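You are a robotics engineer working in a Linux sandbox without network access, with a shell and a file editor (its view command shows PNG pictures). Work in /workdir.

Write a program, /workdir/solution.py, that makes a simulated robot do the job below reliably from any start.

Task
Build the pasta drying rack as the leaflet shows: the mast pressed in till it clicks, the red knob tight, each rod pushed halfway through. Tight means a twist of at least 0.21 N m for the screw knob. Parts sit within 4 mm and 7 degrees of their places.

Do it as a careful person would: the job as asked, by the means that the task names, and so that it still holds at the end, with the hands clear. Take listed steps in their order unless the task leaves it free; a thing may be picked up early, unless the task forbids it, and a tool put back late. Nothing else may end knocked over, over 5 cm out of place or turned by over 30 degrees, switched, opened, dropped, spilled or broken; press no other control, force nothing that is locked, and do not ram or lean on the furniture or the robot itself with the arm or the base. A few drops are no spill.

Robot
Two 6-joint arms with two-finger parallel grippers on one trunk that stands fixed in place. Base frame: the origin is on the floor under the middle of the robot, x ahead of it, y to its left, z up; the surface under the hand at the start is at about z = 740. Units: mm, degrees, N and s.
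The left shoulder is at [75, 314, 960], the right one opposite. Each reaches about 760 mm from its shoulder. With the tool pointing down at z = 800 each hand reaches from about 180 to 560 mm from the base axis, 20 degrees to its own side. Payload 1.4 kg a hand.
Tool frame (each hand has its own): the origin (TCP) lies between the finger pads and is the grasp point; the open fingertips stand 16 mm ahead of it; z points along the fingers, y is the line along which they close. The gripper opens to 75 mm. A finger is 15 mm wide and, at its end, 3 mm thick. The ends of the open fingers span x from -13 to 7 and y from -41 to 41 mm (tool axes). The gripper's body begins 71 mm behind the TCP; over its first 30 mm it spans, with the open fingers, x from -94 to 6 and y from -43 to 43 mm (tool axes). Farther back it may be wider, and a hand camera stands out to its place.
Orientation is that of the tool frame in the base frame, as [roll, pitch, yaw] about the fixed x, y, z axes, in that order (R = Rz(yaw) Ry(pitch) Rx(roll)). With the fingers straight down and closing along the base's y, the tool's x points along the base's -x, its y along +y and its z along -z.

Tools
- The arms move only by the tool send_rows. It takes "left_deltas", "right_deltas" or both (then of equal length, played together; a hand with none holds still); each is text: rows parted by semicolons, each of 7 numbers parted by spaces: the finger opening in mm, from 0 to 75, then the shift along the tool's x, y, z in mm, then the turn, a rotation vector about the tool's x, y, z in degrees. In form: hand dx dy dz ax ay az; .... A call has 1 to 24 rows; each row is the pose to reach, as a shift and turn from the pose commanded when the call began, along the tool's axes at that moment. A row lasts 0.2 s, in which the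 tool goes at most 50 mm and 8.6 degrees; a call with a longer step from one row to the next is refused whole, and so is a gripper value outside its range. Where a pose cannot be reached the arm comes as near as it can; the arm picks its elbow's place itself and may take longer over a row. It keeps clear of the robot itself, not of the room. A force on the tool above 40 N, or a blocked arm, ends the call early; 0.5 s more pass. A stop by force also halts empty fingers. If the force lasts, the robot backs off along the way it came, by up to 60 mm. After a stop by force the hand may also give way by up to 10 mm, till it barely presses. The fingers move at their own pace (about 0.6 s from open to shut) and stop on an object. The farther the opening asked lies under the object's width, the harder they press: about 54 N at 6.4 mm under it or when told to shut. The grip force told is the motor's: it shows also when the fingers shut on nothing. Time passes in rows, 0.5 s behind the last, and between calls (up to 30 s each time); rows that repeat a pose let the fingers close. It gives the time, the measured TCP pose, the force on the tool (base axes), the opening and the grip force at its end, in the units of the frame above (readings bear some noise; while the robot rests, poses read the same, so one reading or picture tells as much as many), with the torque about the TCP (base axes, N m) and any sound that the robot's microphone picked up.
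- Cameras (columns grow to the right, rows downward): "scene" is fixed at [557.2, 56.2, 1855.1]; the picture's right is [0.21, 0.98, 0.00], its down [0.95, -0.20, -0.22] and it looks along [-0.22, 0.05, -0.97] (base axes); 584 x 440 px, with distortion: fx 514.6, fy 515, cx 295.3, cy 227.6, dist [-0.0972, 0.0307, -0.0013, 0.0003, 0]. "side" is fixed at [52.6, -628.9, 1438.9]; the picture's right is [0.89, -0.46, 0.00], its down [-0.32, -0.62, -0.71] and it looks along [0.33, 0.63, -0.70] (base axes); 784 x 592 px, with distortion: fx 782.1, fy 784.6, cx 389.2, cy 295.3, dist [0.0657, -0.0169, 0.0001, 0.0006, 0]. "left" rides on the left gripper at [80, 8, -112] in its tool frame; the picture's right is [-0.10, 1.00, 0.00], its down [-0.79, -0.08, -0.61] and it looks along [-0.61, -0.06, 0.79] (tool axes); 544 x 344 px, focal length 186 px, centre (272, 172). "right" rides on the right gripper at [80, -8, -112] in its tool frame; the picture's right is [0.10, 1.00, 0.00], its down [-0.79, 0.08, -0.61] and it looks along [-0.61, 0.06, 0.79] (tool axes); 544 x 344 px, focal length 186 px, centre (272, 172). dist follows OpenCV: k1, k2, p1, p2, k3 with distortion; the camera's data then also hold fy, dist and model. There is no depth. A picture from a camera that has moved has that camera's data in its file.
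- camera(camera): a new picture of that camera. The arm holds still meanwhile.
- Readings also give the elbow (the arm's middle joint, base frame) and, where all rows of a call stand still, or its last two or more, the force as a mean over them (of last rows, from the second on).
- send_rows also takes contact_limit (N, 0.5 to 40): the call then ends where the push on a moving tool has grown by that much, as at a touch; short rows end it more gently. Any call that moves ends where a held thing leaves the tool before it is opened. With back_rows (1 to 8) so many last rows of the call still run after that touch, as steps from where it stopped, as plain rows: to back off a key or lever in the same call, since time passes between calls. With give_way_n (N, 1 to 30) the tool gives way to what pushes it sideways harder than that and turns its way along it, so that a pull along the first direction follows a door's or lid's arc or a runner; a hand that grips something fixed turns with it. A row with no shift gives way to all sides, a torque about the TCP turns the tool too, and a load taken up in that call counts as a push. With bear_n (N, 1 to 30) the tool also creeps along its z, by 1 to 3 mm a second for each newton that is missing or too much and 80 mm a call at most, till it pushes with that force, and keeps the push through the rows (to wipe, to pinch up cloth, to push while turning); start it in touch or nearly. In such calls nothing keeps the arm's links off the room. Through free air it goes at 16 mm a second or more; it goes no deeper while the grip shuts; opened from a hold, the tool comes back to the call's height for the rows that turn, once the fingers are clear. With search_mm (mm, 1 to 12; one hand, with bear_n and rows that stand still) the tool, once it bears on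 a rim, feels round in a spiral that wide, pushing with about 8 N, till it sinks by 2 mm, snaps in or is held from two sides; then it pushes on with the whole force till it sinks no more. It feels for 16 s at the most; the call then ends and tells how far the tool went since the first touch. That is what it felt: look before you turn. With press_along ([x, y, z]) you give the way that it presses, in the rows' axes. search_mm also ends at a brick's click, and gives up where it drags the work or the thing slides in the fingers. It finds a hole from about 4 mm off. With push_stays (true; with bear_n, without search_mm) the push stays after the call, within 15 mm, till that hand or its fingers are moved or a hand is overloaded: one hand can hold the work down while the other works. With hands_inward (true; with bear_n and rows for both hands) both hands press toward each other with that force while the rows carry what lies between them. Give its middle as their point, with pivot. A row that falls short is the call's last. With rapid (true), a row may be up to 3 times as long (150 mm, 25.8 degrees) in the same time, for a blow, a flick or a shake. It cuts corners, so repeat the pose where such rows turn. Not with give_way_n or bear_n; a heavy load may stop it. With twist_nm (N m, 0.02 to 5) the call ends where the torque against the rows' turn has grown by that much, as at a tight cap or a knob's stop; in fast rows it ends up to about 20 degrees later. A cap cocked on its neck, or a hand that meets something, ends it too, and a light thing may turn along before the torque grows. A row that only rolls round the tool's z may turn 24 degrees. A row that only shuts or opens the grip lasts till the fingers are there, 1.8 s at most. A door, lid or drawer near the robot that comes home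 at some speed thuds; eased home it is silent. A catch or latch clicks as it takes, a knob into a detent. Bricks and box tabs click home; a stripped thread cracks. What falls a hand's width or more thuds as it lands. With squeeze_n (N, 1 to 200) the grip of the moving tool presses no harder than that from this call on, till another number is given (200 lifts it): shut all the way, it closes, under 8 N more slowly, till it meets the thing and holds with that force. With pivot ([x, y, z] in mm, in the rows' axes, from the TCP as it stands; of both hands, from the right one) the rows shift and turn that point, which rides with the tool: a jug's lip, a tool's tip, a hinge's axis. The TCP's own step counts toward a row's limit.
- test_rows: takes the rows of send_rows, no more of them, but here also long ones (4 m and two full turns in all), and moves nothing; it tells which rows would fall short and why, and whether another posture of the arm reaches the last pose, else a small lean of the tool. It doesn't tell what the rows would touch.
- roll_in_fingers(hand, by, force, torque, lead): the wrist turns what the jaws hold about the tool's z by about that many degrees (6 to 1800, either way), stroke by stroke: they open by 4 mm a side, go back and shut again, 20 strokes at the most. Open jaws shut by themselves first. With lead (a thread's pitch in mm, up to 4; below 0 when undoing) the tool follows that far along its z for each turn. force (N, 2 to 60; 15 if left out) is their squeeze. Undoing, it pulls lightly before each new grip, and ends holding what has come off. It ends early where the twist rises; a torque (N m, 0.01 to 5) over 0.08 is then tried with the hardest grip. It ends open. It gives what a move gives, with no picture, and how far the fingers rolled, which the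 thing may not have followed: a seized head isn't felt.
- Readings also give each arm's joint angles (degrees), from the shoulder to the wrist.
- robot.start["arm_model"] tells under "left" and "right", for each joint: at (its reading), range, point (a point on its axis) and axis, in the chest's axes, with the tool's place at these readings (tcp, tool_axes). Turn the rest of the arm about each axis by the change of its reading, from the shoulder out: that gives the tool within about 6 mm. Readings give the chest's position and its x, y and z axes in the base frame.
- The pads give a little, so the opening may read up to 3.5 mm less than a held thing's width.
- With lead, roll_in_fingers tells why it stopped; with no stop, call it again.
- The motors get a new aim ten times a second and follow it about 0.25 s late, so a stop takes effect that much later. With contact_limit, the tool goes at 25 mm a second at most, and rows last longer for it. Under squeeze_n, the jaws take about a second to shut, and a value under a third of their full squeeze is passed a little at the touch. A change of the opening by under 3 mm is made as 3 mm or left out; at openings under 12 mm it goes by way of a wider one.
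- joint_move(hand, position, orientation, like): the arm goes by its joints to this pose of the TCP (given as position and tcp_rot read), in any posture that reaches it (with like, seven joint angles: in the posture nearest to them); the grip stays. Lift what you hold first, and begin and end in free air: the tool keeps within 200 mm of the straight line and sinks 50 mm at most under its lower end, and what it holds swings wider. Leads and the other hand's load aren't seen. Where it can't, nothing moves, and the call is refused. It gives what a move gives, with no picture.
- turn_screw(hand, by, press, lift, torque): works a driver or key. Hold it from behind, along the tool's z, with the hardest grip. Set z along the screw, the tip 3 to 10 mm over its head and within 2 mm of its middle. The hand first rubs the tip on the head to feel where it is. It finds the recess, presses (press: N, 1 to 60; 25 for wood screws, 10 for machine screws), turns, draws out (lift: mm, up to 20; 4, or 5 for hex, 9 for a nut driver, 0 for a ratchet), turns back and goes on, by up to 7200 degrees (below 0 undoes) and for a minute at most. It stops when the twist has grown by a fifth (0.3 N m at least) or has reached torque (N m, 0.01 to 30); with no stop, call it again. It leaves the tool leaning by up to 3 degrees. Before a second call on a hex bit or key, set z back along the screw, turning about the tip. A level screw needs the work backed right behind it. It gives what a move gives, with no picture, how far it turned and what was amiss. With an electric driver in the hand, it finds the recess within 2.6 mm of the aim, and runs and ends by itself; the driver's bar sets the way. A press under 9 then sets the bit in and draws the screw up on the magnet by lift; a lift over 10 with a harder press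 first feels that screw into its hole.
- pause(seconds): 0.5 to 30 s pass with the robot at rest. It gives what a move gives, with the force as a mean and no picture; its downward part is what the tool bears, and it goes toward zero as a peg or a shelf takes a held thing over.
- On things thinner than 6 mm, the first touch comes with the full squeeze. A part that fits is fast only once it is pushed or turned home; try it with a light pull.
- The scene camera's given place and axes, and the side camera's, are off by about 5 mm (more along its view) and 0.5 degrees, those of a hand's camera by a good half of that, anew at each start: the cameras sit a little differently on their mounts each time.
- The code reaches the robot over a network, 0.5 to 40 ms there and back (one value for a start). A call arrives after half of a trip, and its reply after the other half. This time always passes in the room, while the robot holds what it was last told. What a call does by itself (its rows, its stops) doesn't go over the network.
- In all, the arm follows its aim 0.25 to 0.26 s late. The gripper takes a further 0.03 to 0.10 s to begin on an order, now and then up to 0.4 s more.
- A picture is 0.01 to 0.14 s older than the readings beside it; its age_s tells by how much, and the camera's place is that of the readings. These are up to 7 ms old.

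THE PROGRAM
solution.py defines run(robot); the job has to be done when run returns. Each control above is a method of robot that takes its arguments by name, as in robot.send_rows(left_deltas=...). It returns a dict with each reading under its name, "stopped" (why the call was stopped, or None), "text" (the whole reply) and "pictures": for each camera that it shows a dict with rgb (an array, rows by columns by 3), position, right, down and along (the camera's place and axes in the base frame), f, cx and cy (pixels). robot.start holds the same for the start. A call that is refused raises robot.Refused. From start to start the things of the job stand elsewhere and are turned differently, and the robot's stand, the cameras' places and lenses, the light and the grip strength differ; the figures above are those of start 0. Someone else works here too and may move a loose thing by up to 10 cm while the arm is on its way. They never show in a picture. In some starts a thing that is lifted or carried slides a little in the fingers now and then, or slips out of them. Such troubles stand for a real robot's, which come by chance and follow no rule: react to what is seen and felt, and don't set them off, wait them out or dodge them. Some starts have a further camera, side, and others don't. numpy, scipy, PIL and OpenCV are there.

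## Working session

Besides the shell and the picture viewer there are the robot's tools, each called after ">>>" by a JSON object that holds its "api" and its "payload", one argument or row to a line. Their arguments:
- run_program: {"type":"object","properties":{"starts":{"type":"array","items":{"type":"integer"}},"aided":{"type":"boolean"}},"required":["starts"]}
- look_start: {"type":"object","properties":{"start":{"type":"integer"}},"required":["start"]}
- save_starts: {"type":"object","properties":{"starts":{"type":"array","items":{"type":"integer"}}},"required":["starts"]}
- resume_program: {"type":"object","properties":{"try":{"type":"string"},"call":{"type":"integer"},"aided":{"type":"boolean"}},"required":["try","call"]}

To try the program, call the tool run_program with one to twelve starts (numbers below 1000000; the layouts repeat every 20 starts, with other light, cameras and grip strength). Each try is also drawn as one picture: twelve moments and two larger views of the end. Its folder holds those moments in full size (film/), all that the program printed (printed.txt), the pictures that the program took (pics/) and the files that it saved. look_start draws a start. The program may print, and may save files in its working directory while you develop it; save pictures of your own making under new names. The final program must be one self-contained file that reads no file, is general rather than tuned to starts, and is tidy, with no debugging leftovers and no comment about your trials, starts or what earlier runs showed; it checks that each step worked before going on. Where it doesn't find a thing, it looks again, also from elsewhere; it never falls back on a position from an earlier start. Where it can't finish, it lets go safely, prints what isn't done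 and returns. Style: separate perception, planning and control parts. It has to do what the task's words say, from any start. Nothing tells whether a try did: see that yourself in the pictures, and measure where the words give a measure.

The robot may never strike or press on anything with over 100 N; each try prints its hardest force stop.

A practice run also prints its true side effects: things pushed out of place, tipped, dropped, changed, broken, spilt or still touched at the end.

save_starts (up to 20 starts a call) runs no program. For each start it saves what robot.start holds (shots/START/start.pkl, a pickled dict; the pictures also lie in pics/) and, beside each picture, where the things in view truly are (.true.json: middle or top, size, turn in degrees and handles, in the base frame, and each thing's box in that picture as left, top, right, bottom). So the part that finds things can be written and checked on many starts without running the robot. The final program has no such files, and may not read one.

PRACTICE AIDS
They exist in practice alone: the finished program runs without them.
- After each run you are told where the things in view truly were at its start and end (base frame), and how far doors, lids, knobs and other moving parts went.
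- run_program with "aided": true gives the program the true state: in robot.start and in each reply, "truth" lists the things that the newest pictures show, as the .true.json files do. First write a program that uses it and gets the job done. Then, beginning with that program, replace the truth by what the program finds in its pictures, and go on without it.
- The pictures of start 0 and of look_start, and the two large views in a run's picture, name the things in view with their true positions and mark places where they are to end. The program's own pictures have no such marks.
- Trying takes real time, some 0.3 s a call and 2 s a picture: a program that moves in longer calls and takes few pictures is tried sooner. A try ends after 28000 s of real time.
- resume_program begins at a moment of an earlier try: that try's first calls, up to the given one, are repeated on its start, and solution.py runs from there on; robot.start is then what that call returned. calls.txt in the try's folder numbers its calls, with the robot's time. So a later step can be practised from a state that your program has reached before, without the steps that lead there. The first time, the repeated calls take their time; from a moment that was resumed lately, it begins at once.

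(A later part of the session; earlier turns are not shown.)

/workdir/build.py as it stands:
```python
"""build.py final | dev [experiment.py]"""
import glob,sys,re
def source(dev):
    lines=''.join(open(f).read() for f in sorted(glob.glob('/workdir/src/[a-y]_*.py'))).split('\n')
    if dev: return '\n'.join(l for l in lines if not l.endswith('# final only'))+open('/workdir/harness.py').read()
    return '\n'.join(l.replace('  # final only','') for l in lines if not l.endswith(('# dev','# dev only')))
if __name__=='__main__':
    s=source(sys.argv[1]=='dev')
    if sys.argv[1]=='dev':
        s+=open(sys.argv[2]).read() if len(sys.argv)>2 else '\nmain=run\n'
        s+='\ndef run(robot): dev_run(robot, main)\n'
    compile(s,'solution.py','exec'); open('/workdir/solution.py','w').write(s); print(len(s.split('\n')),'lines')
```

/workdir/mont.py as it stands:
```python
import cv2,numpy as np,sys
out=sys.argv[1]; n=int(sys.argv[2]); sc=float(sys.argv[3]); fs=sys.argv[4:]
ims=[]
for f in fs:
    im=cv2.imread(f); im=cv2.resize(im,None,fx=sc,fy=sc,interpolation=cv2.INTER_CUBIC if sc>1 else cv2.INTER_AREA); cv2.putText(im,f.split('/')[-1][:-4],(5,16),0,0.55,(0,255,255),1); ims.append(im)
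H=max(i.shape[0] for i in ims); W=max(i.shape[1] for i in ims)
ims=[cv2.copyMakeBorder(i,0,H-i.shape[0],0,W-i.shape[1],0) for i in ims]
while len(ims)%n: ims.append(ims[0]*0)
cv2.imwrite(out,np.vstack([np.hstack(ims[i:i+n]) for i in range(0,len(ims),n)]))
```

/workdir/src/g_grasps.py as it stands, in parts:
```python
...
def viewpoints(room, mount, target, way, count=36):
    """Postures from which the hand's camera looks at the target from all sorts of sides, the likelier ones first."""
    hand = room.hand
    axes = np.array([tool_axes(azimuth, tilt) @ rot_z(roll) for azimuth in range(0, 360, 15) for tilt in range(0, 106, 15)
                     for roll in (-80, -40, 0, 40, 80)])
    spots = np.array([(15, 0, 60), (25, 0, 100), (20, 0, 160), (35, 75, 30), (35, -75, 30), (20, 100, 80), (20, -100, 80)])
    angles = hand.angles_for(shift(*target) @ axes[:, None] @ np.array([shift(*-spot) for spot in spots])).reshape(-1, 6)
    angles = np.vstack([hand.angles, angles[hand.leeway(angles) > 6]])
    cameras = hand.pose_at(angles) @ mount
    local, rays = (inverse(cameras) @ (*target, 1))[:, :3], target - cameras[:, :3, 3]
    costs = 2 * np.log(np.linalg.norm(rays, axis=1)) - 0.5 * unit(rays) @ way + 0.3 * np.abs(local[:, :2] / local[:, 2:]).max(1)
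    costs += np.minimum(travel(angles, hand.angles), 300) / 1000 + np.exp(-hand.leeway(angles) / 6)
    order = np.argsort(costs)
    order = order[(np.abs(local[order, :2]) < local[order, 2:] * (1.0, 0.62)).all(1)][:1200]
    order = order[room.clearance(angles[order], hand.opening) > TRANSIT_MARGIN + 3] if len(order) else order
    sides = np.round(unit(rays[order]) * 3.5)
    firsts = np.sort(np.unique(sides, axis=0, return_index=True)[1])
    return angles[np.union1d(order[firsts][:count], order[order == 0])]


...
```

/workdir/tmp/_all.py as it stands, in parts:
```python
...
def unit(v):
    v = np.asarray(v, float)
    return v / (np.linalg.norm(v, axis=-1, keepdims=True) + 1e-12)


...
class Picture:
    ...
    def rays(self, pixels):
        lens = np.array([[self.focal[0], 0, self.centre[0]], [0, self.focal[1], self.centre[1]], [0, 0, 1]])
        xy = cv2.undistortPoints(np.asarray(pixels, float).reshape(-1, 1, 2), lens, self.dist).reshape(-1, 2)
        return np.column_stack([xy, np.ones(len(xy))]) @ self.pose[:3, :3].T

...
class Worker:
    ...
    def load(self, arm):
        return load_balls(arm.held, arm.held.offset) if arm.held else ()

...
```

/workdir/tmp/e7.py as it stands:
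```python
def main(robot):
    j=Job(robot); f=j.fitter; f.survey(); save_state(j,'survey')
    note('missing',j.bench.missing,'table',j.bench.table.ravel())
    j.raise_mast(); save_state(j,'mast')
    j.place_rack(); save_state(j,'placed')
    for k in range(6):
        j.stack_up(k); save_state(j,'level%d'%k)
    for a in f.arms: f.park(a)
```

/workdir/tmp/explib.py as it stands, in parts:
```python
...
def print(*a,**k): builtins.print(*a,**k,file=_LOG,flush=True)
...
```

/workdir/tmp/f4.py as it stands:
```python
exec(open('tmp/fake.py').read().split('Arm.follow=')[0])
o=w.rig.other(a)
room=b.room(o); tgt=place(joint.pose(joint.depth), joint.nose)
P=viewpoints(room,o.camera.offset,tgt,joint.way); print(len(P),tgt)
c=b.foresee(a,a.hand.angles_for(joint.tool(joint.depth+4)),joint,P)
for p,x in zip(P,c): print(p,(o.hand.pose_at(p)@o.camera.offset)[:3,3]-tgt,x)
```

```bash
cd /workdir && python3 - <<'E'
def sub(f,a,b,n=1):
    s=open(f).read(); assert a in s,(f,a); open(f,'w').write(s.replace(a,b,n))
sub('src/g_grasps.py','''for tilt in range(0, 106, 15)
                     for roll in (-80, -40, 0, 40, 80)])
    spots = np.array([(15, 0, 60), (25, 0, 100), (20, 0, 160), (35, 75, 30), (35, -75, 30), (20, 100, 80), (20, -100, 80)])''','''for tilt in range(-30, 106, 15)
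                     for roll in (-90, -45, 0, 45, 90)])
    spots = np.array([(15, 0, 60), (25, 0, 100), (20, 0, 160), (40, 0, 230), (35, 75, 30), (35, -75, 30), (20, 100, 80),
                      (20, -100, 80), (20, 150, 140), (20, -150, 140)])''')
sub('src/g_grasps.py',''').all(1)][:1200]
''',''').all(1)][:2400]
''')
sub('src/g_grasps.py','sides = np.round(unit(rays[order]) * 3.5)','sides = np.round(unit(rays[order]) * 4.5)')
E
./py tmp/f4.py 0 | tail -n +22; ./py tmp/fake.py 0 | tail -n +22
```

```text
       [0.00, 0.00, 0.00, 1.00]]), width=np.float64(28.0), variant=np.int64(2), reached=np.int64(3)) 0.070953369140625
56.99415176917871 [-0.00 -0.03 0.00 -0.00 -0.00 -0.00] 22.0 0.0
36 [341.08 51.67 770.19]
[62.55 19.27 156.36 -67.77 31.29 -35.43] [-92.50 -190.91 81.49] 1.475784746488066
[41.21 13.11 150.79 -13.66 -1.96 86.80] [-176.29 -90.48 111.26] 1.9094653949694655
[40.42 10.69 148.54 -23.95 -3.28 86.85] [-148.57 -69.83 143.50] 0.8218859412733024
[54.55 22.92 146.88 -49.28 8.22 4.95] [-122.27 -133.20 28.46] 1.8039207330031743
[30.60 18.15 142.26 -6.92 -14.25 64.05] [-146.87 -133.02 111.26] 1.8911859762362992
[31.79 15.83 140.16 -17.22 -19.55 69.30] [-125.44 -105.90 143.50] 0.7635630463220549
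[45.96 23.06 146.41 -48.56 -12.16 -7.01] [-83.63 -160.31 28.46] 1.8301119018703509
[30.39 15.69 109.62 32.52 -20.60 49.55] [-95.37 -121.49 230.55] 0.9762904231110655
[42.24 -5.39 140.85 4.62 -22.55 -69.36] [-9.67 -222.97 164.92] 3.081807955848955
[26.82 23.29 126.67 -3.50 -31.82 51.75] [-93.75 -134.76 143.50] 0.786490041055764
[38.45 24.52 140.91 -39.59 -31.07 -20.23] [-39.29 -176.49 28.46] 2.3786137881890377
[21.05 31.25 138.32 -34.96 -44.44 55.58] [-102.00 -165.55 98.64] 1.1311162461061661
[32.73 2.54 130.97 18.23 -36.55 -92.66] [48.37 -217.87 164.92] 2.943623127796595
[24.94 32.85 108.81 15.63 -39.91 33.39] [-55.68 -154.43 143.50] 0.8460345080802012
[31.84 16.11 145.20 -23.61 -47.39 -83.73] [44.84 -199.40 75.97] 2.287621358304444
[33.19 27.80 130.32 -21.49 -46.48 -37.29] [7.73 -180.65 28.46] 2.1800909242517017
[19.07 38.32 117.60 -5.28 -54.94 34.73] [-55.68 -186.31 98.64] 1.286349136492396
[25.04 27.00 132.86 -37.43 -61.05 -73.87] [119.08 -175.57 81.49] 1.3716318761507913
[28.91 44.47 80.78 51.25 -14.61 14.42] [-18.91 -163.89 156.30] 1.952544794925065
[29.17 57.49 59.59 55.05 -29.05 -28.70] [83.50 -183.09 105.59] 1.136214709686519
[30.35 34.39 113.61 7.48 -56.67 -61.13] [54.22 -172.49 28.46] 1.8474891538694367
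[25.41 50.84 78.16 33.75 -58.44 -69.73] [154.65 -160.93 42.79] 2.336073687187327
[23.59 34.87 110.03 6.00 -72.78 -104.56] [160.46 -138.76 81.49] 1.3329160388023125
[27.06 61.14 55.28 66.67 -44.98 -4.11] [29.00 -161.58 143.50] 0.941186674665624
[29.54 46.35 89.46 45.13 -60.06 -90.85] [97.02 -152.58 28.46] 1.824692842075726
[31.11 34.40 95.23 48.58 -60.05 -42.71] [-16.68 -187.41 114.68] 1.6047891680917783
[30.78 20.58 123.13 13.98 -20.45 94.94] [-62.97 -61.78 199.40] 0.7068676635757167
[28.12 38.18 73.07 47.39 -21.44 92.29] [55.46 -15.95 288.84] 1.451874403894604
[31.09 43.11 92.83 35.14 -28.77 63.47] [-37.24 -61.59 168.30] 1.1056385773111637
[25.74 53.65 71.41 48.98 -29.47 102.39] [100.20 -17.45 195.47] 1.4859455464145452
[29.98 27.22 110.97 38.03 -14.54 60.53] [-93.93 -109.53 175.57] 1.529164559740882
[31.70 53.46 73.17 52.57 -30.05 47.00] [-20.03 -69.12 168.30] 1.2290889305081498
[25.97 43.48 86.48 52.54 -29.97 85.39] [21.87 -53.33 210.29] 1.3532212351717312
[22.53 40.14 79.11 65.23 -29.76 81.43] [34.70 -75.56 264.75] 1.7219990406054786
[32.53 28.56 105.24 49.70 -14.71 77.14] [-82.72 -69.63 199.88] 1.3550967015286766
[38.21 30.42 96.62 62.25 -12.06 97.28] [-72.05 -15.14 215.00] 0.7985768603155661
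       [0.00, 0.00, 0.00, 1.00]]), width=np.float64(28.0), variant=np.int64(2), reached=np.int64(3)) 0.06672501564025879
56.99415176917871 [-0.00 -0.03 0.00 -0.00 -0.00 -0.00] 22.0 0.0
   0    0.0 doubts [0.71 1.62 3.23]
follow [30.78 20.58 123.13 13.98 -20.45 94.94]
1.5188517570495605
   0    0.0 goal [350.00 20.00] 91.01 from [341.11 51.66 755.19] 87.63 [] ((-7.514984144393405), 'right')
slide
0.36102724075317383
short block None (np.float64(-7.604765933722069), 'left') 0.3776712417602539
spacer (np.float64(-10.722594194944898), 'left') (np.float64(-12.20368427964296), 'left') 0.4693758487701416
medium block (np.float64(-4.654869186595652), 'left') (np.float64(-5.163698898316514), 'left') 0.3275728225708008
spacer (np.float64(-7.7225941949447865), 'left') (np.float64(-7.905935626088342), 'left') 0.2750282287597656
long block (np.float64(-7.517602776108813), 'left') (np.float64(-5.571975174816652), 'left') 0.34715890884399414
collar (np.float64(-3.3045358705921286), 'left') (np.float64(-4.2493801396891495), 'left') 0.47510719299316406
knob (np.float64(-3.0764766339085567), 'left') (np.float64(-3.613708577072536), 'right') 0.7331421375274658
Drag(score=np.float64(-3.6287643807426457), side='right', tool=array([[0.23, -0.95, 0.19, 522.24],
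       [-0.94, -0.17, 0.29, 2.42],
       [-0.24, -0.24, -0.94, 773.88],
       [0.00, 0.00, 0.00, 1.00]]), way=array([-32.60, -50.37, -0.00]))
```

```bash
cd /workdir && python3 build.py dev tmp/e7.py
```

```text
2555 lines
```

>>> {"api": "run_program", "payload": {
  "starts": [0,8]
}}

```text
start 0: the program ran to its end; ended at 362 s after 241 calls; force stops 0; side effects: pr collar is still touched; picture: runs/011_start0/film.png
truly, at the start (base frame, mm): marble foot middle [339.0, 57.0, 755.0], turned -92.0 degrees; short cross block middle [257.0, 535.0, 752.0], turned -126.0 degrees; drying rod middle [365.0, -129.0, 757.0], turned -85.0 degrees; drying rod middle [368.0, -164.0, 757.0], turned -85.0 degrees; square spacer middle [593.0, 291.0, 753.0], turned -112.0 degrees; medium cross block middle [478.0, 370.0, 752.0], turned -177.0 degrees; drying rod middle [372.0, -200.0, 757.0], turned -85.0 degrees; drying rod middle [375.0, -236.0, 757.0], turned -85.0 degrees; square spacer middle [336.0, 441.0, 753.0], turned 122.0 degrees; long cross block middle [297.0, 297.0, 752.0], turned -51.0 degrees; drying rod middle [378.0, -272.0, 757.0], turned -85.0 degrees; drying rod middle [382.0, -308.0, 757.0], turned -85.0 degrees; round collar middle [601.0, 411.0, 744.0], turned 123.0 degrees; rack mast middle [364.0, 180.0, 754.0], turned -83.0 degrees; screw knob middle [505.0, -12.0, 753.0], turned 36.0 degrees; rod rest middle [373.0, -218.0, 749.0], turned -85.0 degrees
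truly, at the end (base frame, mm): marble foot middle [343.0, 26.0, 755.0], turned -90.0 degrees; short cross block middle [344.0, 25.0, 932.0], turned 90.0 degrees; drying rod middle [365.0, -129.0, 757.0], turned -85.0 degrees; drying rod middle [368.0, -164.0, 757.0], turned -85.0 degrees; square spacer middle [344.0, 26.0, 957.0], turned 90.0 degrees; medium cross block middle [343.0, 26.0, 982.0], turned 180.0 degrees; drying rod middle [372.0, -200.0, 757.0], turned -85.0 degrees; drying rod middle [375.0, -236.0, 757.0], turned -85.0 degrees; square spacer middle [343.0, 26.0, 1007.0], turned 0.0 degrees; long cross block middle [344.0, 25.0, 1032.0], turned -90.0 degrees; drying rod middle [378.0, -272.0, 757.0], turned -85.0 degrees; drying rod middle [382.0, -308.0, 757.0], turned -85.0 degrees; round collar middle [599.0, 411.0, 785.0], turned 123.0 degrees; rack mast middle [343.0, 26.0, 910.0], turned -180.0 degrees; screw knob middle [505.0, -12.0, 753.0], turned 36.0 degrees; rod rest middle [373.0, -218.0, 749.0], turned -85.0 degrees
CRASH (part, plan)
           ~~~~~~~~~^^^^^^^^^^^^
  File "solution.py", line 2184, in take
    self.inspect(arm)
    ~~~~~~~~~~~~^^^^^
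  File "solution.py", line 2217, in inspect
    raise Setback(f"the {part.kind} doesn't show in the fingers")
<run_path>.Setback: the collar doesn't show in the fingers

start 8: the program ran to its end; ended at 135 s after 109 calls; force stops 0; side effects: pr mast is still touched; picture: runs/011_start8/film.png
truly, at the start (base frame, mm): marble foot middle [447.0, 33.0, 755.0], turned 106.0 degrees; short cross block middle [540.0, 393.0, 752.0], turned -50.0 degrees; drying rod middle [372.0, -104.0, 757.0], turned -80.0 degrees; drying rod middle [379.0, -139.0, 757.0], turned -80.0 degrees; square spacer middle [197.0, 327.0, 753.0], turned -23.0 degrees; medium cross block middle [419.0, 325.0, 752.0], turned 14.0 degrees; drying rod middle [385.0, -174.0, 757.0], turned -80.0 degrees; drying rod middle [392.0, -210.0, 757.0], turned -80.0 degrees; square spacer middle [622.0, 208.0, 753.0], turned 93.0 degrees; long cross block middle [271.0, 299.0, 752.0], turned -99.0 degrees; drying rod middle [399.0, -245.0, 757.0], turned -80.0 degrees; drying rod middle [405.0, -281.0, 757.0], turned -80.0 degrees; round collar middle [347.0, 460.0, 744.0], turned -110.0 degrees; rack mast middle [354.0, 162.0, 754.0], turned -94.0 degrees; screw knob middle [278.0, -10.0, 753.0], turned 138.0 degrees; rod rest middle [389.0, -192.0, 749.0], turned -80.0 degrees
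truly, at the end (base frame, mm): marble foot middle [447.0, 33.0, 755.0], turned 106.0 degrees; short cross block middle [540.0, 393.0, 752.0], turned -50.0 degrees; drying rod middle [372.0, -104.0, 757.0], turned -80.0 degrees; drying rod middle [379.0, -139.0, 757.0], turned -80.0 degrees; square spacer middle [197.0, 327.0, 753.0], turned -23.0 degrees; medium cross block middle [419.0, 325.0, 752.0], turned 14.0 degrees; drying rod middle [385.0, -174.0, 757.0], turned -80.0 degrees; drying rod middle [392.0, -210.0, 757.0], turned -80.0 degrees; square spacer middle [622.0, 208.0, 753.0], turned 93.0 degrees; long cross block middle [271.0, 299.0, 752.0], turned -99.0 degrees; drying rod middle [399.0, -245.0, 757.0], turned -80.0 degrees; drying rod middle [405.0, -281.0, 757.0], turned -80.0 degrees; round collar middle [347.0, 460.0, 744.0], turned -110.0 degrees; rack mast middle [448.0, 34.0, 929.0], turned -163.0 degrees; screw knob middle [278.0, -10.0, 753.0], turned 138.0 degrees; rod rest middle [389.0, -192.0, 749.0], turned -80.0 degrees
CRASH ~~~~~~~~^^
  File "solution.py", line 2447, in raise_mast
    joint, watchers = fitter.mate(arm, socket, 8)
                      ~~~~~~~~~~~^^^^^^^^^^^^^^^^
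  File "solution.py", line 2385, in mate
    raise Setback(f"the {joint.part.kind} doesn't go in")
<run_path>.Setback: the mast doesn't go in
```

```bash
cd /workdir && grep -v " pic " runs/011_start0/log.txt | tail -n +17 | cut -c1-190 | head -150
```

```text
  17   37.8 missing [] table [159.00 -553.00 852.00 656.00]
  17   37.8 take mast left -3.58 [-7.31 -0.00 129.07] [-0.26 -0.03 -0.97]
  21   45.2 at grip [-0.84 -0.16 0.41 0.16 0.43 -0.05]
  22   46.3 grip width 27.50 28.00
  24   48.0 in hand [0.73 -0.15 -1.66 0.10 0.19 -0.15] [0.93 44.00]
  24   48.0 approach mast left -0.47 stop 0.00 [340.73 58.97 876.79] [-0.04 -0.96 -0.26]
  26   54.8 doubts [0.61 0.94 1.82]
  29   60.3 in hand [-0.06 0.21 0.52 -0.36 -0.55 -0.02] [0.84 43.00 0.86 65.00]
  29   60.3   align 35.15 [-0.26 3.37 0.00 0.61 -0.32 0.92]
  36   65.7 in hand [-0.13 -0.13 0.85 0.10 -0.46 -0.07] [0.84 43.00 1.00 70.00]
  36   65.7   align 3.60 [1.03 -0.69 0.00 -0.20 -0.33 -0.22]
  41   68.1 in hand [-0.08 -0.01 -0.16 0.07 0.04 0.03] [0.79 43.00 1.00 71.00]
  41   68.1   align 2.52 [-0.35 -0.72 0.00 -0.47 0.02 0.13]
  44   69.2 in hand [-0.03 0.08 -0.22 -0.02 0.03 0.05] [0.80 41.00 1.00 71.00]
  44   69.2   align 2.38 [-0.43 0.36 0.00 0.03 0.04 -0.08]
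  45   71.0   push 0.0 N left 16.24 [0.02 -0.54 0.00 -0.06 0.05 -0.04] [-0.33 0.52 0.40 -1.39 0.46 -0.59]
  46   72.8   push 0.0 N left 0.58 [-0.65 0.68 0.00 -0.40 0.12 0.06] [-0.28 0.73 1.12 -2.77 0.67 -0.86]
  47   74.7   push 12.0 N left 2.40 [2.62 0.11 0.00 -0.01 -0.42 -0.51] [-0.31 2.55 2.76 4.46 -6.77 -0.70]
  48   76.5   push 16.0 N left 2.85 [3.41 -1.22 0.00 0.66 -0.74 -0.78] [0.08 2.28 2.72 9.15 -10.15 -0.57]
  49   78.2   push 19.0 N left 3.37 [2.27 -1.98 0.00 0.02 -0.45 -0.60] [0.45 3.03 2.49 10.56 -11.97 -0.79]
  50   79.9   push 22.0 N left 4.12 [2.19 -1.72 0.00 -0.34 -0.23 -0.60] [0.49 3.88 3.45 11.23 -13.68 -0.91]
  51   81.7 SOUND heard: snap ['stopped', 'text', 't', 'heard', 'pictures']
  51   81.7   push 25.0 N left 3.23 [2.38 -2.63 0.00 -0.22 -0.02 -0.59] [0.75 4.11 4.88 11.80 -15.15 -0.82]
  56   86.4 released mast -0.08 [0.01 0.05 -0.00 -0.08 0.06 0.34] [0.91 79.00 0.99 75.00]
  56   86.4 STATE mast call 56
  56   86.4 goal [350.00 20.00] 91.01 from [341.76 52.60 755.46] 87.49 [] ((-7.911907155426595), 'left')
  60   95.2 at grip [0.17 0.28 0.34 0.02 -0.25 -0.15]
  61   96.3 grip width 27.50 28
  61   96.3   slide [7.44 -31.62 -0.44 0.09 0.04 3.56] 7.00
  62   99.2   slide [3.64 0.75 0.00 0.00 0.00 1.07] 7.08
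  66  103.2 STATE placed call 66
  66  103.2 fetch short block None [(-7.828030755156346)]
  66  103.2 take short block left -7.83 [-1.64 0.00 19.98] [0.05 0.07 -1.00]
  74  115.8 at grip [0.84 1.04 -0.06 -0.02 0.12 -0.03]
  75  116.9 grip width 35.40 36.00
  77  118.6 in hand [-0.43 0.27 0.12 -0.36 -0.19 0.09] [1.00 50.00]
  77  118.6 set down short block -5.19 [510.00 234.00 740.00]
  79  122.5 in hand [-0.06 0.06 0.02 0.07 0.02 -0.17] [0.96 51.00]
  86  130.0 take short block left -5.50 [-42.40 0.00 18.39] [0.71 0.28 -0.64]
  91  137.6 at grip [0.60 0.10 0.72 -0.26 0.26 -0.21]
  92  138.7 grip width 35.70 36.00
  94  140.6 in hand [-0.16 0.26 -0.23 0.02 0.13 -0.10] [1.00 24.00]
  94  140.6 approach short block left -2.23 stop 0.00 [346.20 63.23 938.43] [0.00 -0.76 -0.65]
  96  147.7 doubts [0.65 0.94 1.23]
  99  154.1 in hand [0.57 0.11 -1.42 -0.11 0.05 -0.14] [1.00 24.00 1.00 50.00]
  99  154.1   align 42.52 [-1.12 1.03 0.00 -0.29 0.28 0.24]
 105  158.8 in hand [-0.10 -0.12 -0.13 0.21 0.10 -0.08] [1.00 24.00 1.00 62.00]
 105  158.8   align 3.37 [-0.18 -0.44 0.00 -0.36 0.08 -0.28]
 106  160.6   push 0.0 N left 119.04 [-0.08 0.25 0.00 -0.22 0.14 0.16] [-0.29 -1.43 0.99 -1.37 -0.33 -0.47]
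 107  162.1   push 0.0 N left 111.57 [-0.01 0.32 0.00 -0.05 0.07 0.08] [-0.19 -1.32 0.81 -1.16 0.92 0.51]
 108  164.0   push 0.0 N left 86.60 [0.12 0.48 0.00 0.05 -0.09 0.11] [-0.31 -1.17 0.44 -0.74 1.17 0.56]
 109  166.0   push 0.0 N left 62.73 [0.53 0.28 0.00 0.21 -0.14 -0.06] [-0.29 0.52 0.62 -0.87 0.56 0.35]
 110  167.9   push 0.0 N left 38.30 [-0.11 -0.46 0.00 0.28 -0.12 0.02] [-0.22 0.96 0.21 -0.66 -0.04 -0.03]
 111  169.8   push 0.0 N left 14.91 [0.14 0.17 0.00 0.12 -0.07 -0.01] [-0.22 0.75 0.75 -1.16 0.27 -0.08]
 112  171.6   push 0.0 N left 0.47 [0.30 -0.13 0.00 0.33 -0.20 -0.01] [-0.23 1.03 0.45 -0.83 0.07 -0.29]
 117  175.1 released short block 0.14 [0.05 -0.02 0.00 -0.08 0.09 0.16] [1.00 26.00 0.00 0.00]
 117  175.1 STATE level0 call 117
 117  175.1 take spacer left -10.82 [-8.40 0.00 18.38] [0.28 0.71 -0.64]
 123  186.0 at grip [-0.51 0.58 -0.24 -0.48 -0.05 0.14]
 124  187.1 grip width 27.40 28.00
 126  188.8 in hand [0.23 0.12 -0.80 0.17 0.87 -0.15] [1.00 22.00]
 126  188.8 approach spacer left -8.67 stop 15.00 [345.20 28.39 960.65] [0.00 -0.77 -0.64]
 129  201.0 doubts [0.74 0.89 1.68]
 132  205.7 in hand [0.82 -0.01 -1.37 -0.04 -0.12 -0.20] [1.00 24.00 0.89 35.00]
 132  205.7   align 41.04 [-2.36 1.58 0.00 -0.45 0.31 0.74]
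 136  208.9 in hand [-0.05 -0.05 0.26 -0.15 -0.46 -0.19] [1.00 24.00 0.97 29.00]
 136  208.9   align 3.08 [0.29 -0.57 0.00 -0.14 -0.59 0.00]
 137  210.5   push 0.0 N left 95.65 [-0.43 0.23 0.00 0.13 -0.17 -0.09] [-0.55 -0.19 0.60 -1.04 -0.85 0.41]
 138  212.1   push 0.0 N left 88.45 [0.42 -0.06 0.00 -0.08 0.08 0.08] [-0.32 -1.11 0.73 -1.06 -0.55 -0.67]
 139  214.0   push 0.0 N left 63.08 [-0.35 1.13 0.00 -0.22 0.19 0.18] [-0.13 -1.35 0.81 -1.17 0.50 0.55]
 140  215.9   push 0.0 N left 40.78 [0.84 0.16 0.00 0.22 -0.14 -0.09] [-0.32 -0.90 0.85 -1.09 0.91 0.28]
 141  217.8   push 0.0 N left 17.94 [-0.43 0.84 0.00 0.13 -0.08 0.11] [-0.15 0.80 0.79 -1.15 0.43 -0.22]
 142  219.2   push 0.0 N left 12.97 [0.47 -0.11 0.00 -0.26 0.13 -0.02] [-0.36 0.42 0.75 -1.07 0.23 -0.36]
 147  222.8 released spacer 0.54 [-0.00 0.19 0.00 -0.18 0.09 0.28] [1.00 38.00 1.00 18.00]
 147  222.8 STATE level1 call 147
 147  222.8 take medium block left -7.92 [-8.40 0.02 18.42] [0.77 0.04 -0.64]
 153  232.0 at grip [-0.48 0.24 -0.72 0.15 0.01 -0.17]
 154  233.1 grip width 35.40 36.00
 156  234.8 in hand [-0.69 0.07 0.48 0.20 0.02 -0.05] [1.00 32.00]
 156  234.8 approach medium block left -5.72 stop 15.00 [335.94 20.65 987.19] [0.77 0.00 -0.64]
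 159  245.6 doubts [0.53 0.71 0.99]
 162  250.9 in hand [0.46 0.01 -0.65 0.08 -0.07 -0.14] [1.00 33.00 0.90 71.00]
 162  250.9   align 45.38 [0.33 1.51 0.00 -0.68 0.01 0.08]
 167  254.6 in hand [-0.14 0.20 0.13 -0.08 -0.02 -0.12] [1.00 33.00 1.00 66.00]
 167  254.6   align 3.10 [0.02 -0.24 0.00 0.85 0.15 -0.35]
 168  256.5   push 0.0 N left 66.79 [-0.60 -0.61 0.00 0.21 -0.07 -0.40] [0.11 -1.34 0.54 -0.85 0.46 -0.99]
 169  258.4   push 0.0 N left 40.16 [0.36 0.18 0.00 -0.20 0.01 0.06] [0.32 -1.27 0.43 -0.73 -0.10 -0.66]
 170  260.4   push 0.0 N left 12.54 [-0.04 0.46 0.00 0.10 0.03 0.25] [-0.20 0.78 0.55 -1.03 -1.07 -0.38]
 175  264.0 released medium block 0.44 [-0.03 -0.08 0.00 -0.03 -0.00 -0.10] [1.00 58.00 1.00 80.00]
 175  264.0 STATE level2 call 175
 175  264.0 take spacer left -12.42 [-5.69 -0.00 19.82] [0.54 0.34 -0.77]
 181  274.2 at grip [0.01 -0.34 0.01 -0.67 -0.23 -0.34]
 182  275.4 grip width 27.40 28.00
 184  277.3 in hand [0.27 0.14 -0.58 -0.01 2.19 0.10] [0.96 26.00]
 184  277.3 approach spacer left -8.37 stop 0.00 [346.05 27.02 1013.28] [0.00 -0.67 -0.74]
 186  284.5 doubts [0.73 0.93 1.42]
 189  288.6 in hand [0.16 0.28 -1.14 -0.68 -1.95 -0.44] [1.00 26.00 1.00 20.00]
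 189  288.6   align 44.32 [-1.11 -1.80 0.00 -0.04 -2.18 0.23]
 195  293.3 in hand [-0.06 -0.07 0.40 -0.11 0.07 0.09] [1.00 26.00 1.00 20.00]
 195  293.3   align 3.76 [0.36 0.21 0.00 -0.08 0.31 0.14]
 196  295.2   push 0.0 N left 43.83 [0.83 0.05 0.00 -0.09 0.31 0.09] [0.30 -1.67 1.21 -1.16 0.58 0.43]
 197  297.3   push 0.0 N left 18.69 [-0.28 0.49 0.00 -0.03 0.11 0.29] [0.44 -1.38 1.00 -1.02 0.47 0.46]
 198  299.0   push 0.0 N left 0.90 [0.15 -0.30 0.00 0.22 -0.28 0.11] [0.04 -0.95 0.92 -0.95 0.30 0.43]
 203  302.6 released spacer 0.38 [-0.07 -0.05 0.00 0.10 -0.05 -0.42] [0.97 40.00 0.73 33.00]
 203  302.6 STATE level3 call 203
 203  302.6 take long block left -7.45 [-56.31 -0.01 19.63] [0.40 -0.50 -0.77]
 209  312.5 at grip [-0.02 -0.82 -0.51 0.07 -0.60 -0.27]
 210  313.6 grip width 35.70 36.00
 212  315.6 poor 0 strays ['rod', 'rod']
 212  315.6 in hand [0.31 -0.28 -0.81 -0.51 -0.08 -0.19] [1.00 45.00]
 212  315.6 approach long block left -2.31 stop 0.00 [346.16 -37.26 1038.74] [-0.01 -0.65 -0.76]
 215  326.2 doubts [0.50 0.65 1.02]
 219  335.2 in hand [-0.10 -0.17 0.24 0.43 0.13 -0.33] [0.91 45.00 1.00 71.00]
 219  335.2   align 38.23 [1.38 -1.92 0.00 1.25 -1.05 0.40]
 223  338.5 in hand [-0.06 -0.05 0.13 0.14 0.02 -0.08] [0.93 45.00 1.00 65.00]
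 223  338.5   align 2.16 [-0.04 -0.24 0.00 0.65 -0.25 0.04]
 224  340.5   push 0.0 N left 17.31 [-0.49 -0.55 0.00 0.01 0.01 0.05] [-0.42 -1.95 0.99 -1.48 -0.39 0.06]
 225  342.4   push 0.0 N left 0.96 [-0.34 -0.19 -0.00 -0.31 0.24 0.01] [-0.38 -1.53 0.94 -1.42 -0.28 0.13]
 230  346.0 released long block 0.57 [-0.16 0.08 0.00 0.13 -0.14 0.01] [0.95 55.00 1.00 69.00]
 230  346.0 STATE level4 call 230
 230  346.0 take collar left -11.01 [-4.98 -4.99 16.82] [0.50 0.50 -0.71]
 238  358.5 at grip [-0.12 0.24 1.09 -1.51 -0.28 -0.54]
 239  360.2 grip width 37.70 40.00
 241  361.9 slid?
 241  361.9 in hand [1.76 0.11 2.55 -0.05 9.66 -0.20] [0.55 33.00]
 241  361.9 Traceback (most recent call last):
  File "solution.py", line 2541, in dev_run
    try: main(_Robot(robot))
         ~~~~^^^^^^^^^^^^^^^
  File "solution.py", line 2551, in main
    j.stack_up(k); save_state(j,'level%d'%k)
    ~~~~~~~~~~^^^
  File "solution.py", line 2478, in stack_up
    arm = fitter.fetch(STACK[level], socket)
  File "solution.py", line 2275, in fetch
    return self.take(part, plan)
           ~~~~~~~~~^^^^^^^^^^^^
  File "solution.py", line 2184, in take
    self.inspect(arm)
    ~~~~~~~~~~~~^^^^^
  File "solution.py", line 2217, in inspect
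    raise Setback(f"the {part.kind} doesn't show in the fingers")
<run_path>.Setback: the collar doesn't show in the fingers

 241  361.9 END cpu 29 real 564
```

```bash
cd /workdir && grep -v " pic " runs/011_start8/log.txt | tail -n +17 | cut -c1-190 | head -64
```

```text
  17   40.5 missing [] table [136.75 -586.00 831.00 623.00]
  17   40.5 take mast left -3.32 [-7.29 -0.00 129.05] [-0.26 0.02 -0.97]
  23   49.4 at grip [0.69 -0.11 -0.77 -0.60 -0.34 0.39]
  24   50.6 grip width 27.40 28.00
  26   52.3 in hand [0.26 0.41 -2.15 0.06 0.56 0.17] [0.88 43.00]
  26   52.3 approach mast left -0.10 stop 0.00 [436.24 36.78 877.70] [0.27 -0.93 -0.24]
  27   58.0 doubts [0.55 0.79 1.77]
  30   64.2 in hand [-1.92 -0.21 5.12 -0.27 -1.06 -0.25] [0.76 45.00 0.86 64.00]
  30   64.2   align 36.28 [5.82 1.11 0.00 -0.36 -1.18 0.61]
  37   69.6 in hand [-0.61 -0.08 0.12 -0.14 -0.12 -0.11] [0.80 45.00 0.90 68.00]
  37   69.6   align 3.72 [0.82 -1.37 0.00 -0.92 -0.29 0.36]
  43   73.2 in hand [1.15 -0.33 0.08 0.12 -0.06 -0.17] [0.76 45.00 0.91 70.00]
  43   73.2   align 0.65 [-0.12 -0.64 0.00 -0.39 -0.08 -0.05]
  44   75.1   push 0.0 N left 20.34 [1.41 1.65 0.00 0.33 -0.57 -0.17] [-0.30 1.03 0.65 -2.47 -0.90 0.97]
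  45   76.5   push 1.5 N left 19.65 [3.18 0.54 0.00 0.39 -1.02 -0.49] [-0.50 1.53 0.81 -0.42 -1.58 1.15]
  46   77.8   push 3.0 N left 20.01 [3.24 0.41 0.00 0.45 -1.03 -0.60] [-0.50 2.18 0.76 2.94 -2.12 1.17]
  47   79.2   push 4.5 N left 20.24 [3.33 0.36 0.00 0.45 -1.06 -0.65] [-0.52 2.61 0.82 4.39 -2.73 1.16]
  48   80.6   push 6.0 N left 20.35 [3.61 0.23 0.00 0.46 -1.05 -0.68] [-0.47 3.05 1.06 5.75 -3.25 1.15]
  49   81.9   push 7.5 N left 20.83 [4.04 0.47 0.00 0.54 -1.11 -0.72] [-0.45 3.52 1.56 7.15 -3.75 1.13]
  52   83.0 in hand [0.72 -0.25 -0.39 0.28 0.70 0.02] [0.80 45.00 0.88 60.00]
  52   83.0   stuck at -2.16 [2.56 0.88 0.00 0.35 -0.45 -0.91]
  55   84.8 in hand [-0.05 0.24 -0.64 -0.23 0.00 0.02] [0.78 45.00 0.94 65.00]
  55   84.8   align -0.90 [-2.05 -3.48 0.00 -0.83 0.54 0.22]
  61   88.2 in hand [0.49 0.07 -0.03 -0.07 -0.01 -0.00] [0.82 45.00 1.00 68.00]
  61   88.2   align 4.12 [0.20 0.57 0.00 0.63 -0.12 -0.18]
  62   90.2   push 0.0 N left 21.41 [1.44 2.15 0.00 0.38 -0.35 0.08] [0.12 0.72 0.36 -2.58 0.87 -0.71]
  63   91.7   push 0.0 N left 19.66 [3.14 1.56 0.00 0.83 -0.89 -0.42] [0.06 1.03 0.33 -1.91 0.37 0.73]
  64   93.1   push 1.5 N left 19.40 [2.82 2.24 0.00 0.86 -0.79 -0.32] [0.04 1.76 -0.42 1.48 -1.25 0.63]
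  65   94.4   push 3.0 N left 19.46 [3.75 0.87 0.00 0.78 -0.75 -0.52] [0.14 2.30 0.08 2.60 -1.65 0.63]
  66   96.0   push 4.5 N left 19.50 [2.51 1.71 0.00 0.71 -0.79 -0.44] [0.26 2.77 1.15 3.90 -2.25 0.61]
  67   97.4   push 6.0 N left 20.04 [3.98 0.67 0.00 0.75 -0.80 -0.64] [0.00 3.27 1.90 5.19 -2.79 0.59]
  68   98.9   push 7.5 N left 20.43 [3.03 2.02 0.00 0.83 -0.89 -0.47] [0.29 3.69 2.21 6.81 -3.34 0.63]
  71   99.9 in hand [-0.83 -0.40 -0.36 0.18 -0.08 -0.17] [0.82 45.00 0.97 60.00]
  71   99.9   stuck at -2.13 [3.01 -0.40 0.00 0.30 -1.03 -0.53]
  74  102.0 in hand [0.28 -0.20 0.10 0.09 -0.12 -0.10] [0.76 45.00 0.97 65.00]
  74  102.0   align 0.13 [-1.20 -1.70 0.00 -0.46 0.10 -0.08]
  80  105.4 in hand [0.13 0.12 0.19 -0.03 -0.04 0.07] [0.82 45.00 0.96 68.00]
  80  105.4   align 3.45 [-0.26 -0.05 0.00 0.02 -0.16 0.04]
  81  107.3   push 0.0 N left 20.41 [0.88 1.72 0.00 0.57 -0.30 0.23] [-0.32 0.93 0.21 -1.85 -0.15 0.69]
  82  108.7   push 0.0 N left 20.59 [2.98 4.27 0.00 1.13 -0.94 -0.24] [-0.11 1.24 -0.32 -1.76 0.77 0.56]
  83  110.2   push 1.5 N left 20.24 [3.35 2.93 0.00 1.06 -0.85 -0.30] [-0.36 1.72 0.32 1.98 -1.18 -0.10]
  84  111.6   push 3.0 N left 20.28 [3.08 3.14 0.00 1.04 -0.82 -0.24] [-0.10 2.27 0.49 3.19 -1.51 -0.48]
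  85  113.0   push 4.5 N left 20.05 [3.10 3.33 0.00 0.99 -0.80 -0.24] [-0.06 2.66 0.90 4.50 -1.97 -0.73]
  86  114.5   push 6.0 N left 21.38 [4.21 4.30 0.00 1.16 -1.06 -0.11] [-0.11 3.18 1.76 6.33 -2.37 -0.45]
  87  116.1   push 7.5 N left 21.42 [3.86 4.82 0.00 1.29 -1.07 -0.16] [-0.13 3.45 1.87 7.92 -2.98 0.53]
  90  117.0 in hand [-0.38 0.01 -0.10 0.08 0.24 0.04] [0.82 45.00 0.97 61.00]
  90  117.0   stuck at -0.81 [3.59 3.76 0.00 1.18 -0.89 -0.26]
  93  119.0 in hand [0.56 0.56 -0.11 -0.31 0.15 0.23] [0.78 45.00 0.88 67.00]
  93  119.0   align 1.56 [-1.85 0.69 0.00 0.03 0.49 0.56]
  98  121.6 in hand [-0.18 -0.01 -0.07 -0.06 0.03 -0.04] [0.80 45.00 0.98 64.00]
  98  121.6   align 3.27 [-0.16 0.13 0.00 0.15 0.18 0.15]
  99  123.5   push 0.0 N left 18.78 [0.66 0.57 0.00 0.22 -0.19 -0.07] [0.38 0.66 0.47 -2.62 1.23 -0.80]
 100  124.9   push 0.0 N left 18.48 [2.19 -0.69 0.00 -0.03 -0.89 -0.11] [0.01 1.40 0.26 -2.12 -0.42 0.28]
 101  126.3   push 1.5 N left 18.53 [2.87 -1.47 0.00 -0.02 -0.85 -0.30] [-0.28 1.93 -0.81 1.70 -1.37 1.50]
 102  127.8   push 3.0 N left 18.22 [2.67 -1.49 0.00 -0.14 -0.80 -0.31] [-0.27 2.33 -0.35 2.88 -1.84 1.50]
 103  129.2   push 4.5 N left 18.21 [3.01 -2.29 0.00 -0.19 -0.79 -0.45] [-0.28 2.85 0.02 4.08 -2.37 1.48]
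 104  130.8   push 6.0 N left 18.06 [2.40 -1.83 0.00 -0.35 -0.61 -0.38] [-0.06 3.32 0.79 4.86 -2.93 1.39]
 105  132.3   push 7.5 N left 19.28 [4.07 -0.20 0.00 0.20 -1.17 -0.39] [-0.21 3.70 1.91 4.88 -3.48 1.60]
 108  133.3 in hand [-0.44 -0.55 -1.47 0.14 0.40 -0.26] [0.82 45.00 0.97 60.00]
 108  133.3   stuck at -3.24 [2.50 -1.84 0.00 -0.31 -0.76 -0.32]
 109  135.1 Traceback (most recent call last):
  File "solution.py", line 2541, in dev_run
    try: main(_Robot(robot))
         ~~~~^^^^^^^^^^^^^^^
```

```bash
cd /workdir && python3 - <<'E'
import json,glob
T={}
for f in glob.glob('shots/0/pics/*.true.json'):
    for t in json.load(open(f))['things']: T[t['name']]=t
for t in T.values(): print({k:v for k,v in t.items() if k!='box'})
E
ls runs/011_start8/fit | tr '\n' ' '; python3 mont.py tmp/a.png 2 0.9 runs/011_start8/fit/0079_left.jpg runs/011_start8/fit/0080_right.jpg runs/011_start8/fit/0089_left.jpg runs/011_start8/fit/0090_right.jpg
```

```text
{'name': 'marble foot', 'centre': [339.0, 57.0, 755.0], 'size': [140.0, 140.0, 30.0], 'yaw': -92.0, 'tilt': 0, 'foot_top_z': [740.0, 770.0]}
{'name': 'short cross block', 'centre': [257.0, 535.0, 752.0], 'size': [84.0, 36.0, 24.0], 'yaw': -126.0, 'tilt': 0, 'foot_top_z': [740.0, 764.0]}
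{'name': 'drying rod', 'centre': [382.0, -308.0, 757.0], 'size': [10.0, 10.0, 260.0], 'yaw': -85.0, 'tilt': 90, 'foot_top_z': [752.0, 762.0]}
{'name': 'square spacer', 'centre': [336.0, 441.0, 753.0], 'size': [28.0, 28.0, 26.0], 'yaw': 122.0, 'tilt': 0, 'foot_top_z': [740.0, 766.0]}
{'name': 'medium cross block', 'centre': [478.0, 370.0, 752.0], 'size': [112.0, 36.0, 24.0], 'yaw': -177.0, 'tilt': 0, 'foot_top_z': [740.0, 764.0]}
{'name': 'long cross block', 'centre': [297.0, 297.0, 752.0], 'size': [140.0, 36.0, 24.0], 'yaw': -51.0, 'tilt': 0, 'foot_top_z': [740.0, 764.0]}
{'name': 'round collar', 'centre': [601.0, 411.0, 744.0], 'size': [40.0, 40.0, 9.0], 'yaw': 123.0, 'tilt': 0, 'foot_top_z': [740.0, 749.0]}
{'name': 'rack mast', 'centre': [364.0, 180.0, 754.0], 'size': [28.0, 28.0, 317.0], 'yaw': -83.0, 'tilt': 90, 'foot_top_z': [740.0, 768.0]}
{'name': 'screw knob', 'centre': [505.0, -12.0, 753.0], 'size': [32.0, 32.0, 26.0], 'yaw': 36.0, 'tilt': 0, 'foot_top_z': [740.0, 766.0]}
{'name': 'rod rest', 'centre': [373.0, -218.0, 749.0], 'size': [216.0, 176.0, 18.0], 'yaw': -85.0, 'tilt': 0, 'foot_top_z': [740.0, 758.0]}
0003_scene.jpg 0005_left.jpg 0007_left.jpg 0009_left.jpg 0012_right.jpg 0014_right.jpg 0016_right.jpg 0019_left.jpg 0026_left.jpg 0029_left.jpg 0030_right.jpg 0036_left.jpg 0037_right.jpg 0042_left.jpg 0043_right.jpg 0051_left.jpg 0052_right.jpg 0054_left.jpg 0055_right.jpg 0060_left.jpg 0061_right.jpg 0070_left.jpg 0071_right.jpg 0073_left.jpg 0074_right.jpg 0079_left.jpg 0080_right.jpg 0089_left.jpg 0090_right.jpg 0092_left.jpg 0093_right.jpg 0097_left.jpg 0098_right.jpg 0107_left.jpg 0108_right.jpg 
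```

View /workdir/tmp/a.png

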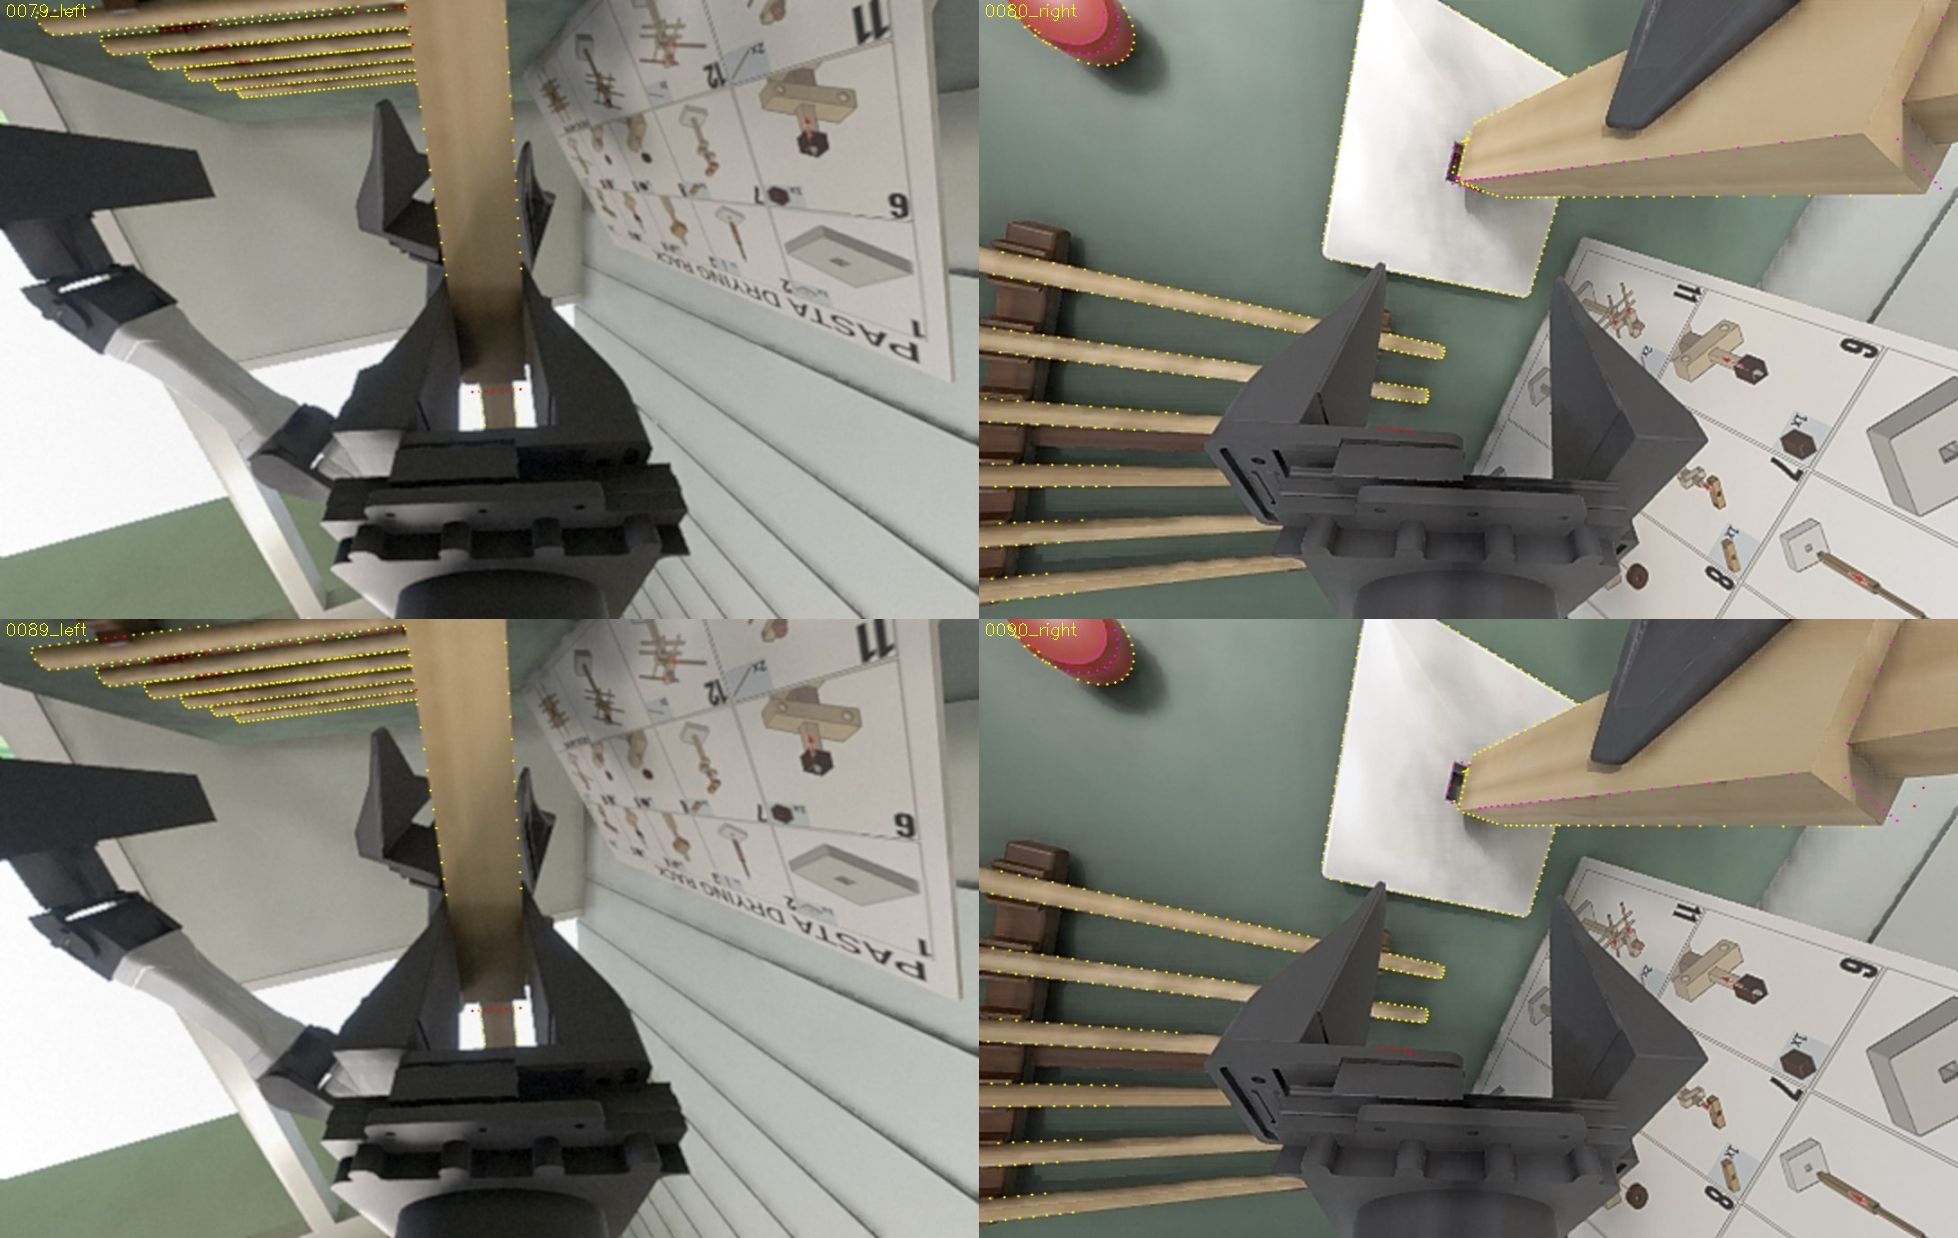

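```bash
cd /workdir && ls runs/011_start0/fit | tr '\n' ' '; cat crop.py; python3 mont.py tmp/a.png 2 0.9 runs/011_start0/fit/0036_right.jpg runs/011_start0/fit/0056_right.jpg runs/011_start0/fit/0104_left.jpg runs/011_start0/fit/0105_right.jpg runs/011_start0/fit/0230_right.jpg runs/011_start0/fit/0241_left.jpg
```

```text
0003_scene.jpg 0005_left.jpg 0007_left.jpg 0009_left.jpg 0012_right.jpg 0014_right.jpg 0016_right.jpg 0019_left.jpg 0024_left.jpg 0028_left.jpg 0029_right.jpg 0035_left.jpg 0036_right.jpg 0040_left.jpg 0041_right.jpg 0043_left.jpg 0044_right.jpg 0055_left.jpg 0056_right.jpg 0059_left.jpg 0066_left.jpg 0069_left.jpg 0077_left.jpg 0079_left.jpg 0086_left.jpg 0088_left.jpg 0094_left.jpg 0098_left.jpg 0099_right.jpg 0104_left.jpg 0105_right.jpg 0116_left.jpg 0117_right.jpg 0120_left.jpg 0126_left.jpg 0131_left.jpg 0132_right.jpg 0135_left.jpg 0136_right.jpg 0146_left.jpg 0147_right.jpg 0149_left.jpg 0156_left.jpg 0161_left.jpg 0162_right.jpg 0166_left.jpg 0167_right.jpg 0174_left.jpg 0175_right.jpg 0177_left.jpg 0184_left.jpg 0188_left.jpg 0189_right.jpg 0194_left.jpg 0195_right.jpg 0202_left.jpg 0203_right.jpg 0205_left.jpg 0212_left.jpg 0218_left.jpg 0219_right.jpg 0222_left.jpg 0223_right.jpg 0229_left.jpg 0230_right.jpg 0233_left.jpg 0241_left.jpg import cv2,numpy as np,sys
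# crop.py out ncols size  file:x:y:half ...
out=sys.argv[1]; n=int(sys.argv[2]); S=int(sys.argv[3]); ims=[]
for a in sys.argv[4:]:
    f,x,y,r=a.split(':'); x,y,r=int(x),int(y),int(r)
    im=cv2.copyMakeBorder(cv2.imread(f),r,r,r,r,0)[y:y+2*r,x:x+2*r]
    im=cv2.resize(im,(S,S),interpolation=cv2.INTER_CUBIC); im=(255*(im/255.)**0.75).astype(np.uint8); cv2.putText(im,f.split('/')[-1][:-4],(5,16),0,0.55,(0,255,255),1); ims.append(im)
while len(ims)%n: ims.append(ims[0]*0)
cv2.imwrite(out,np.vstack([np.hstack(ims[i:i+n]) for i in range(0,len(ims),n)]))
```

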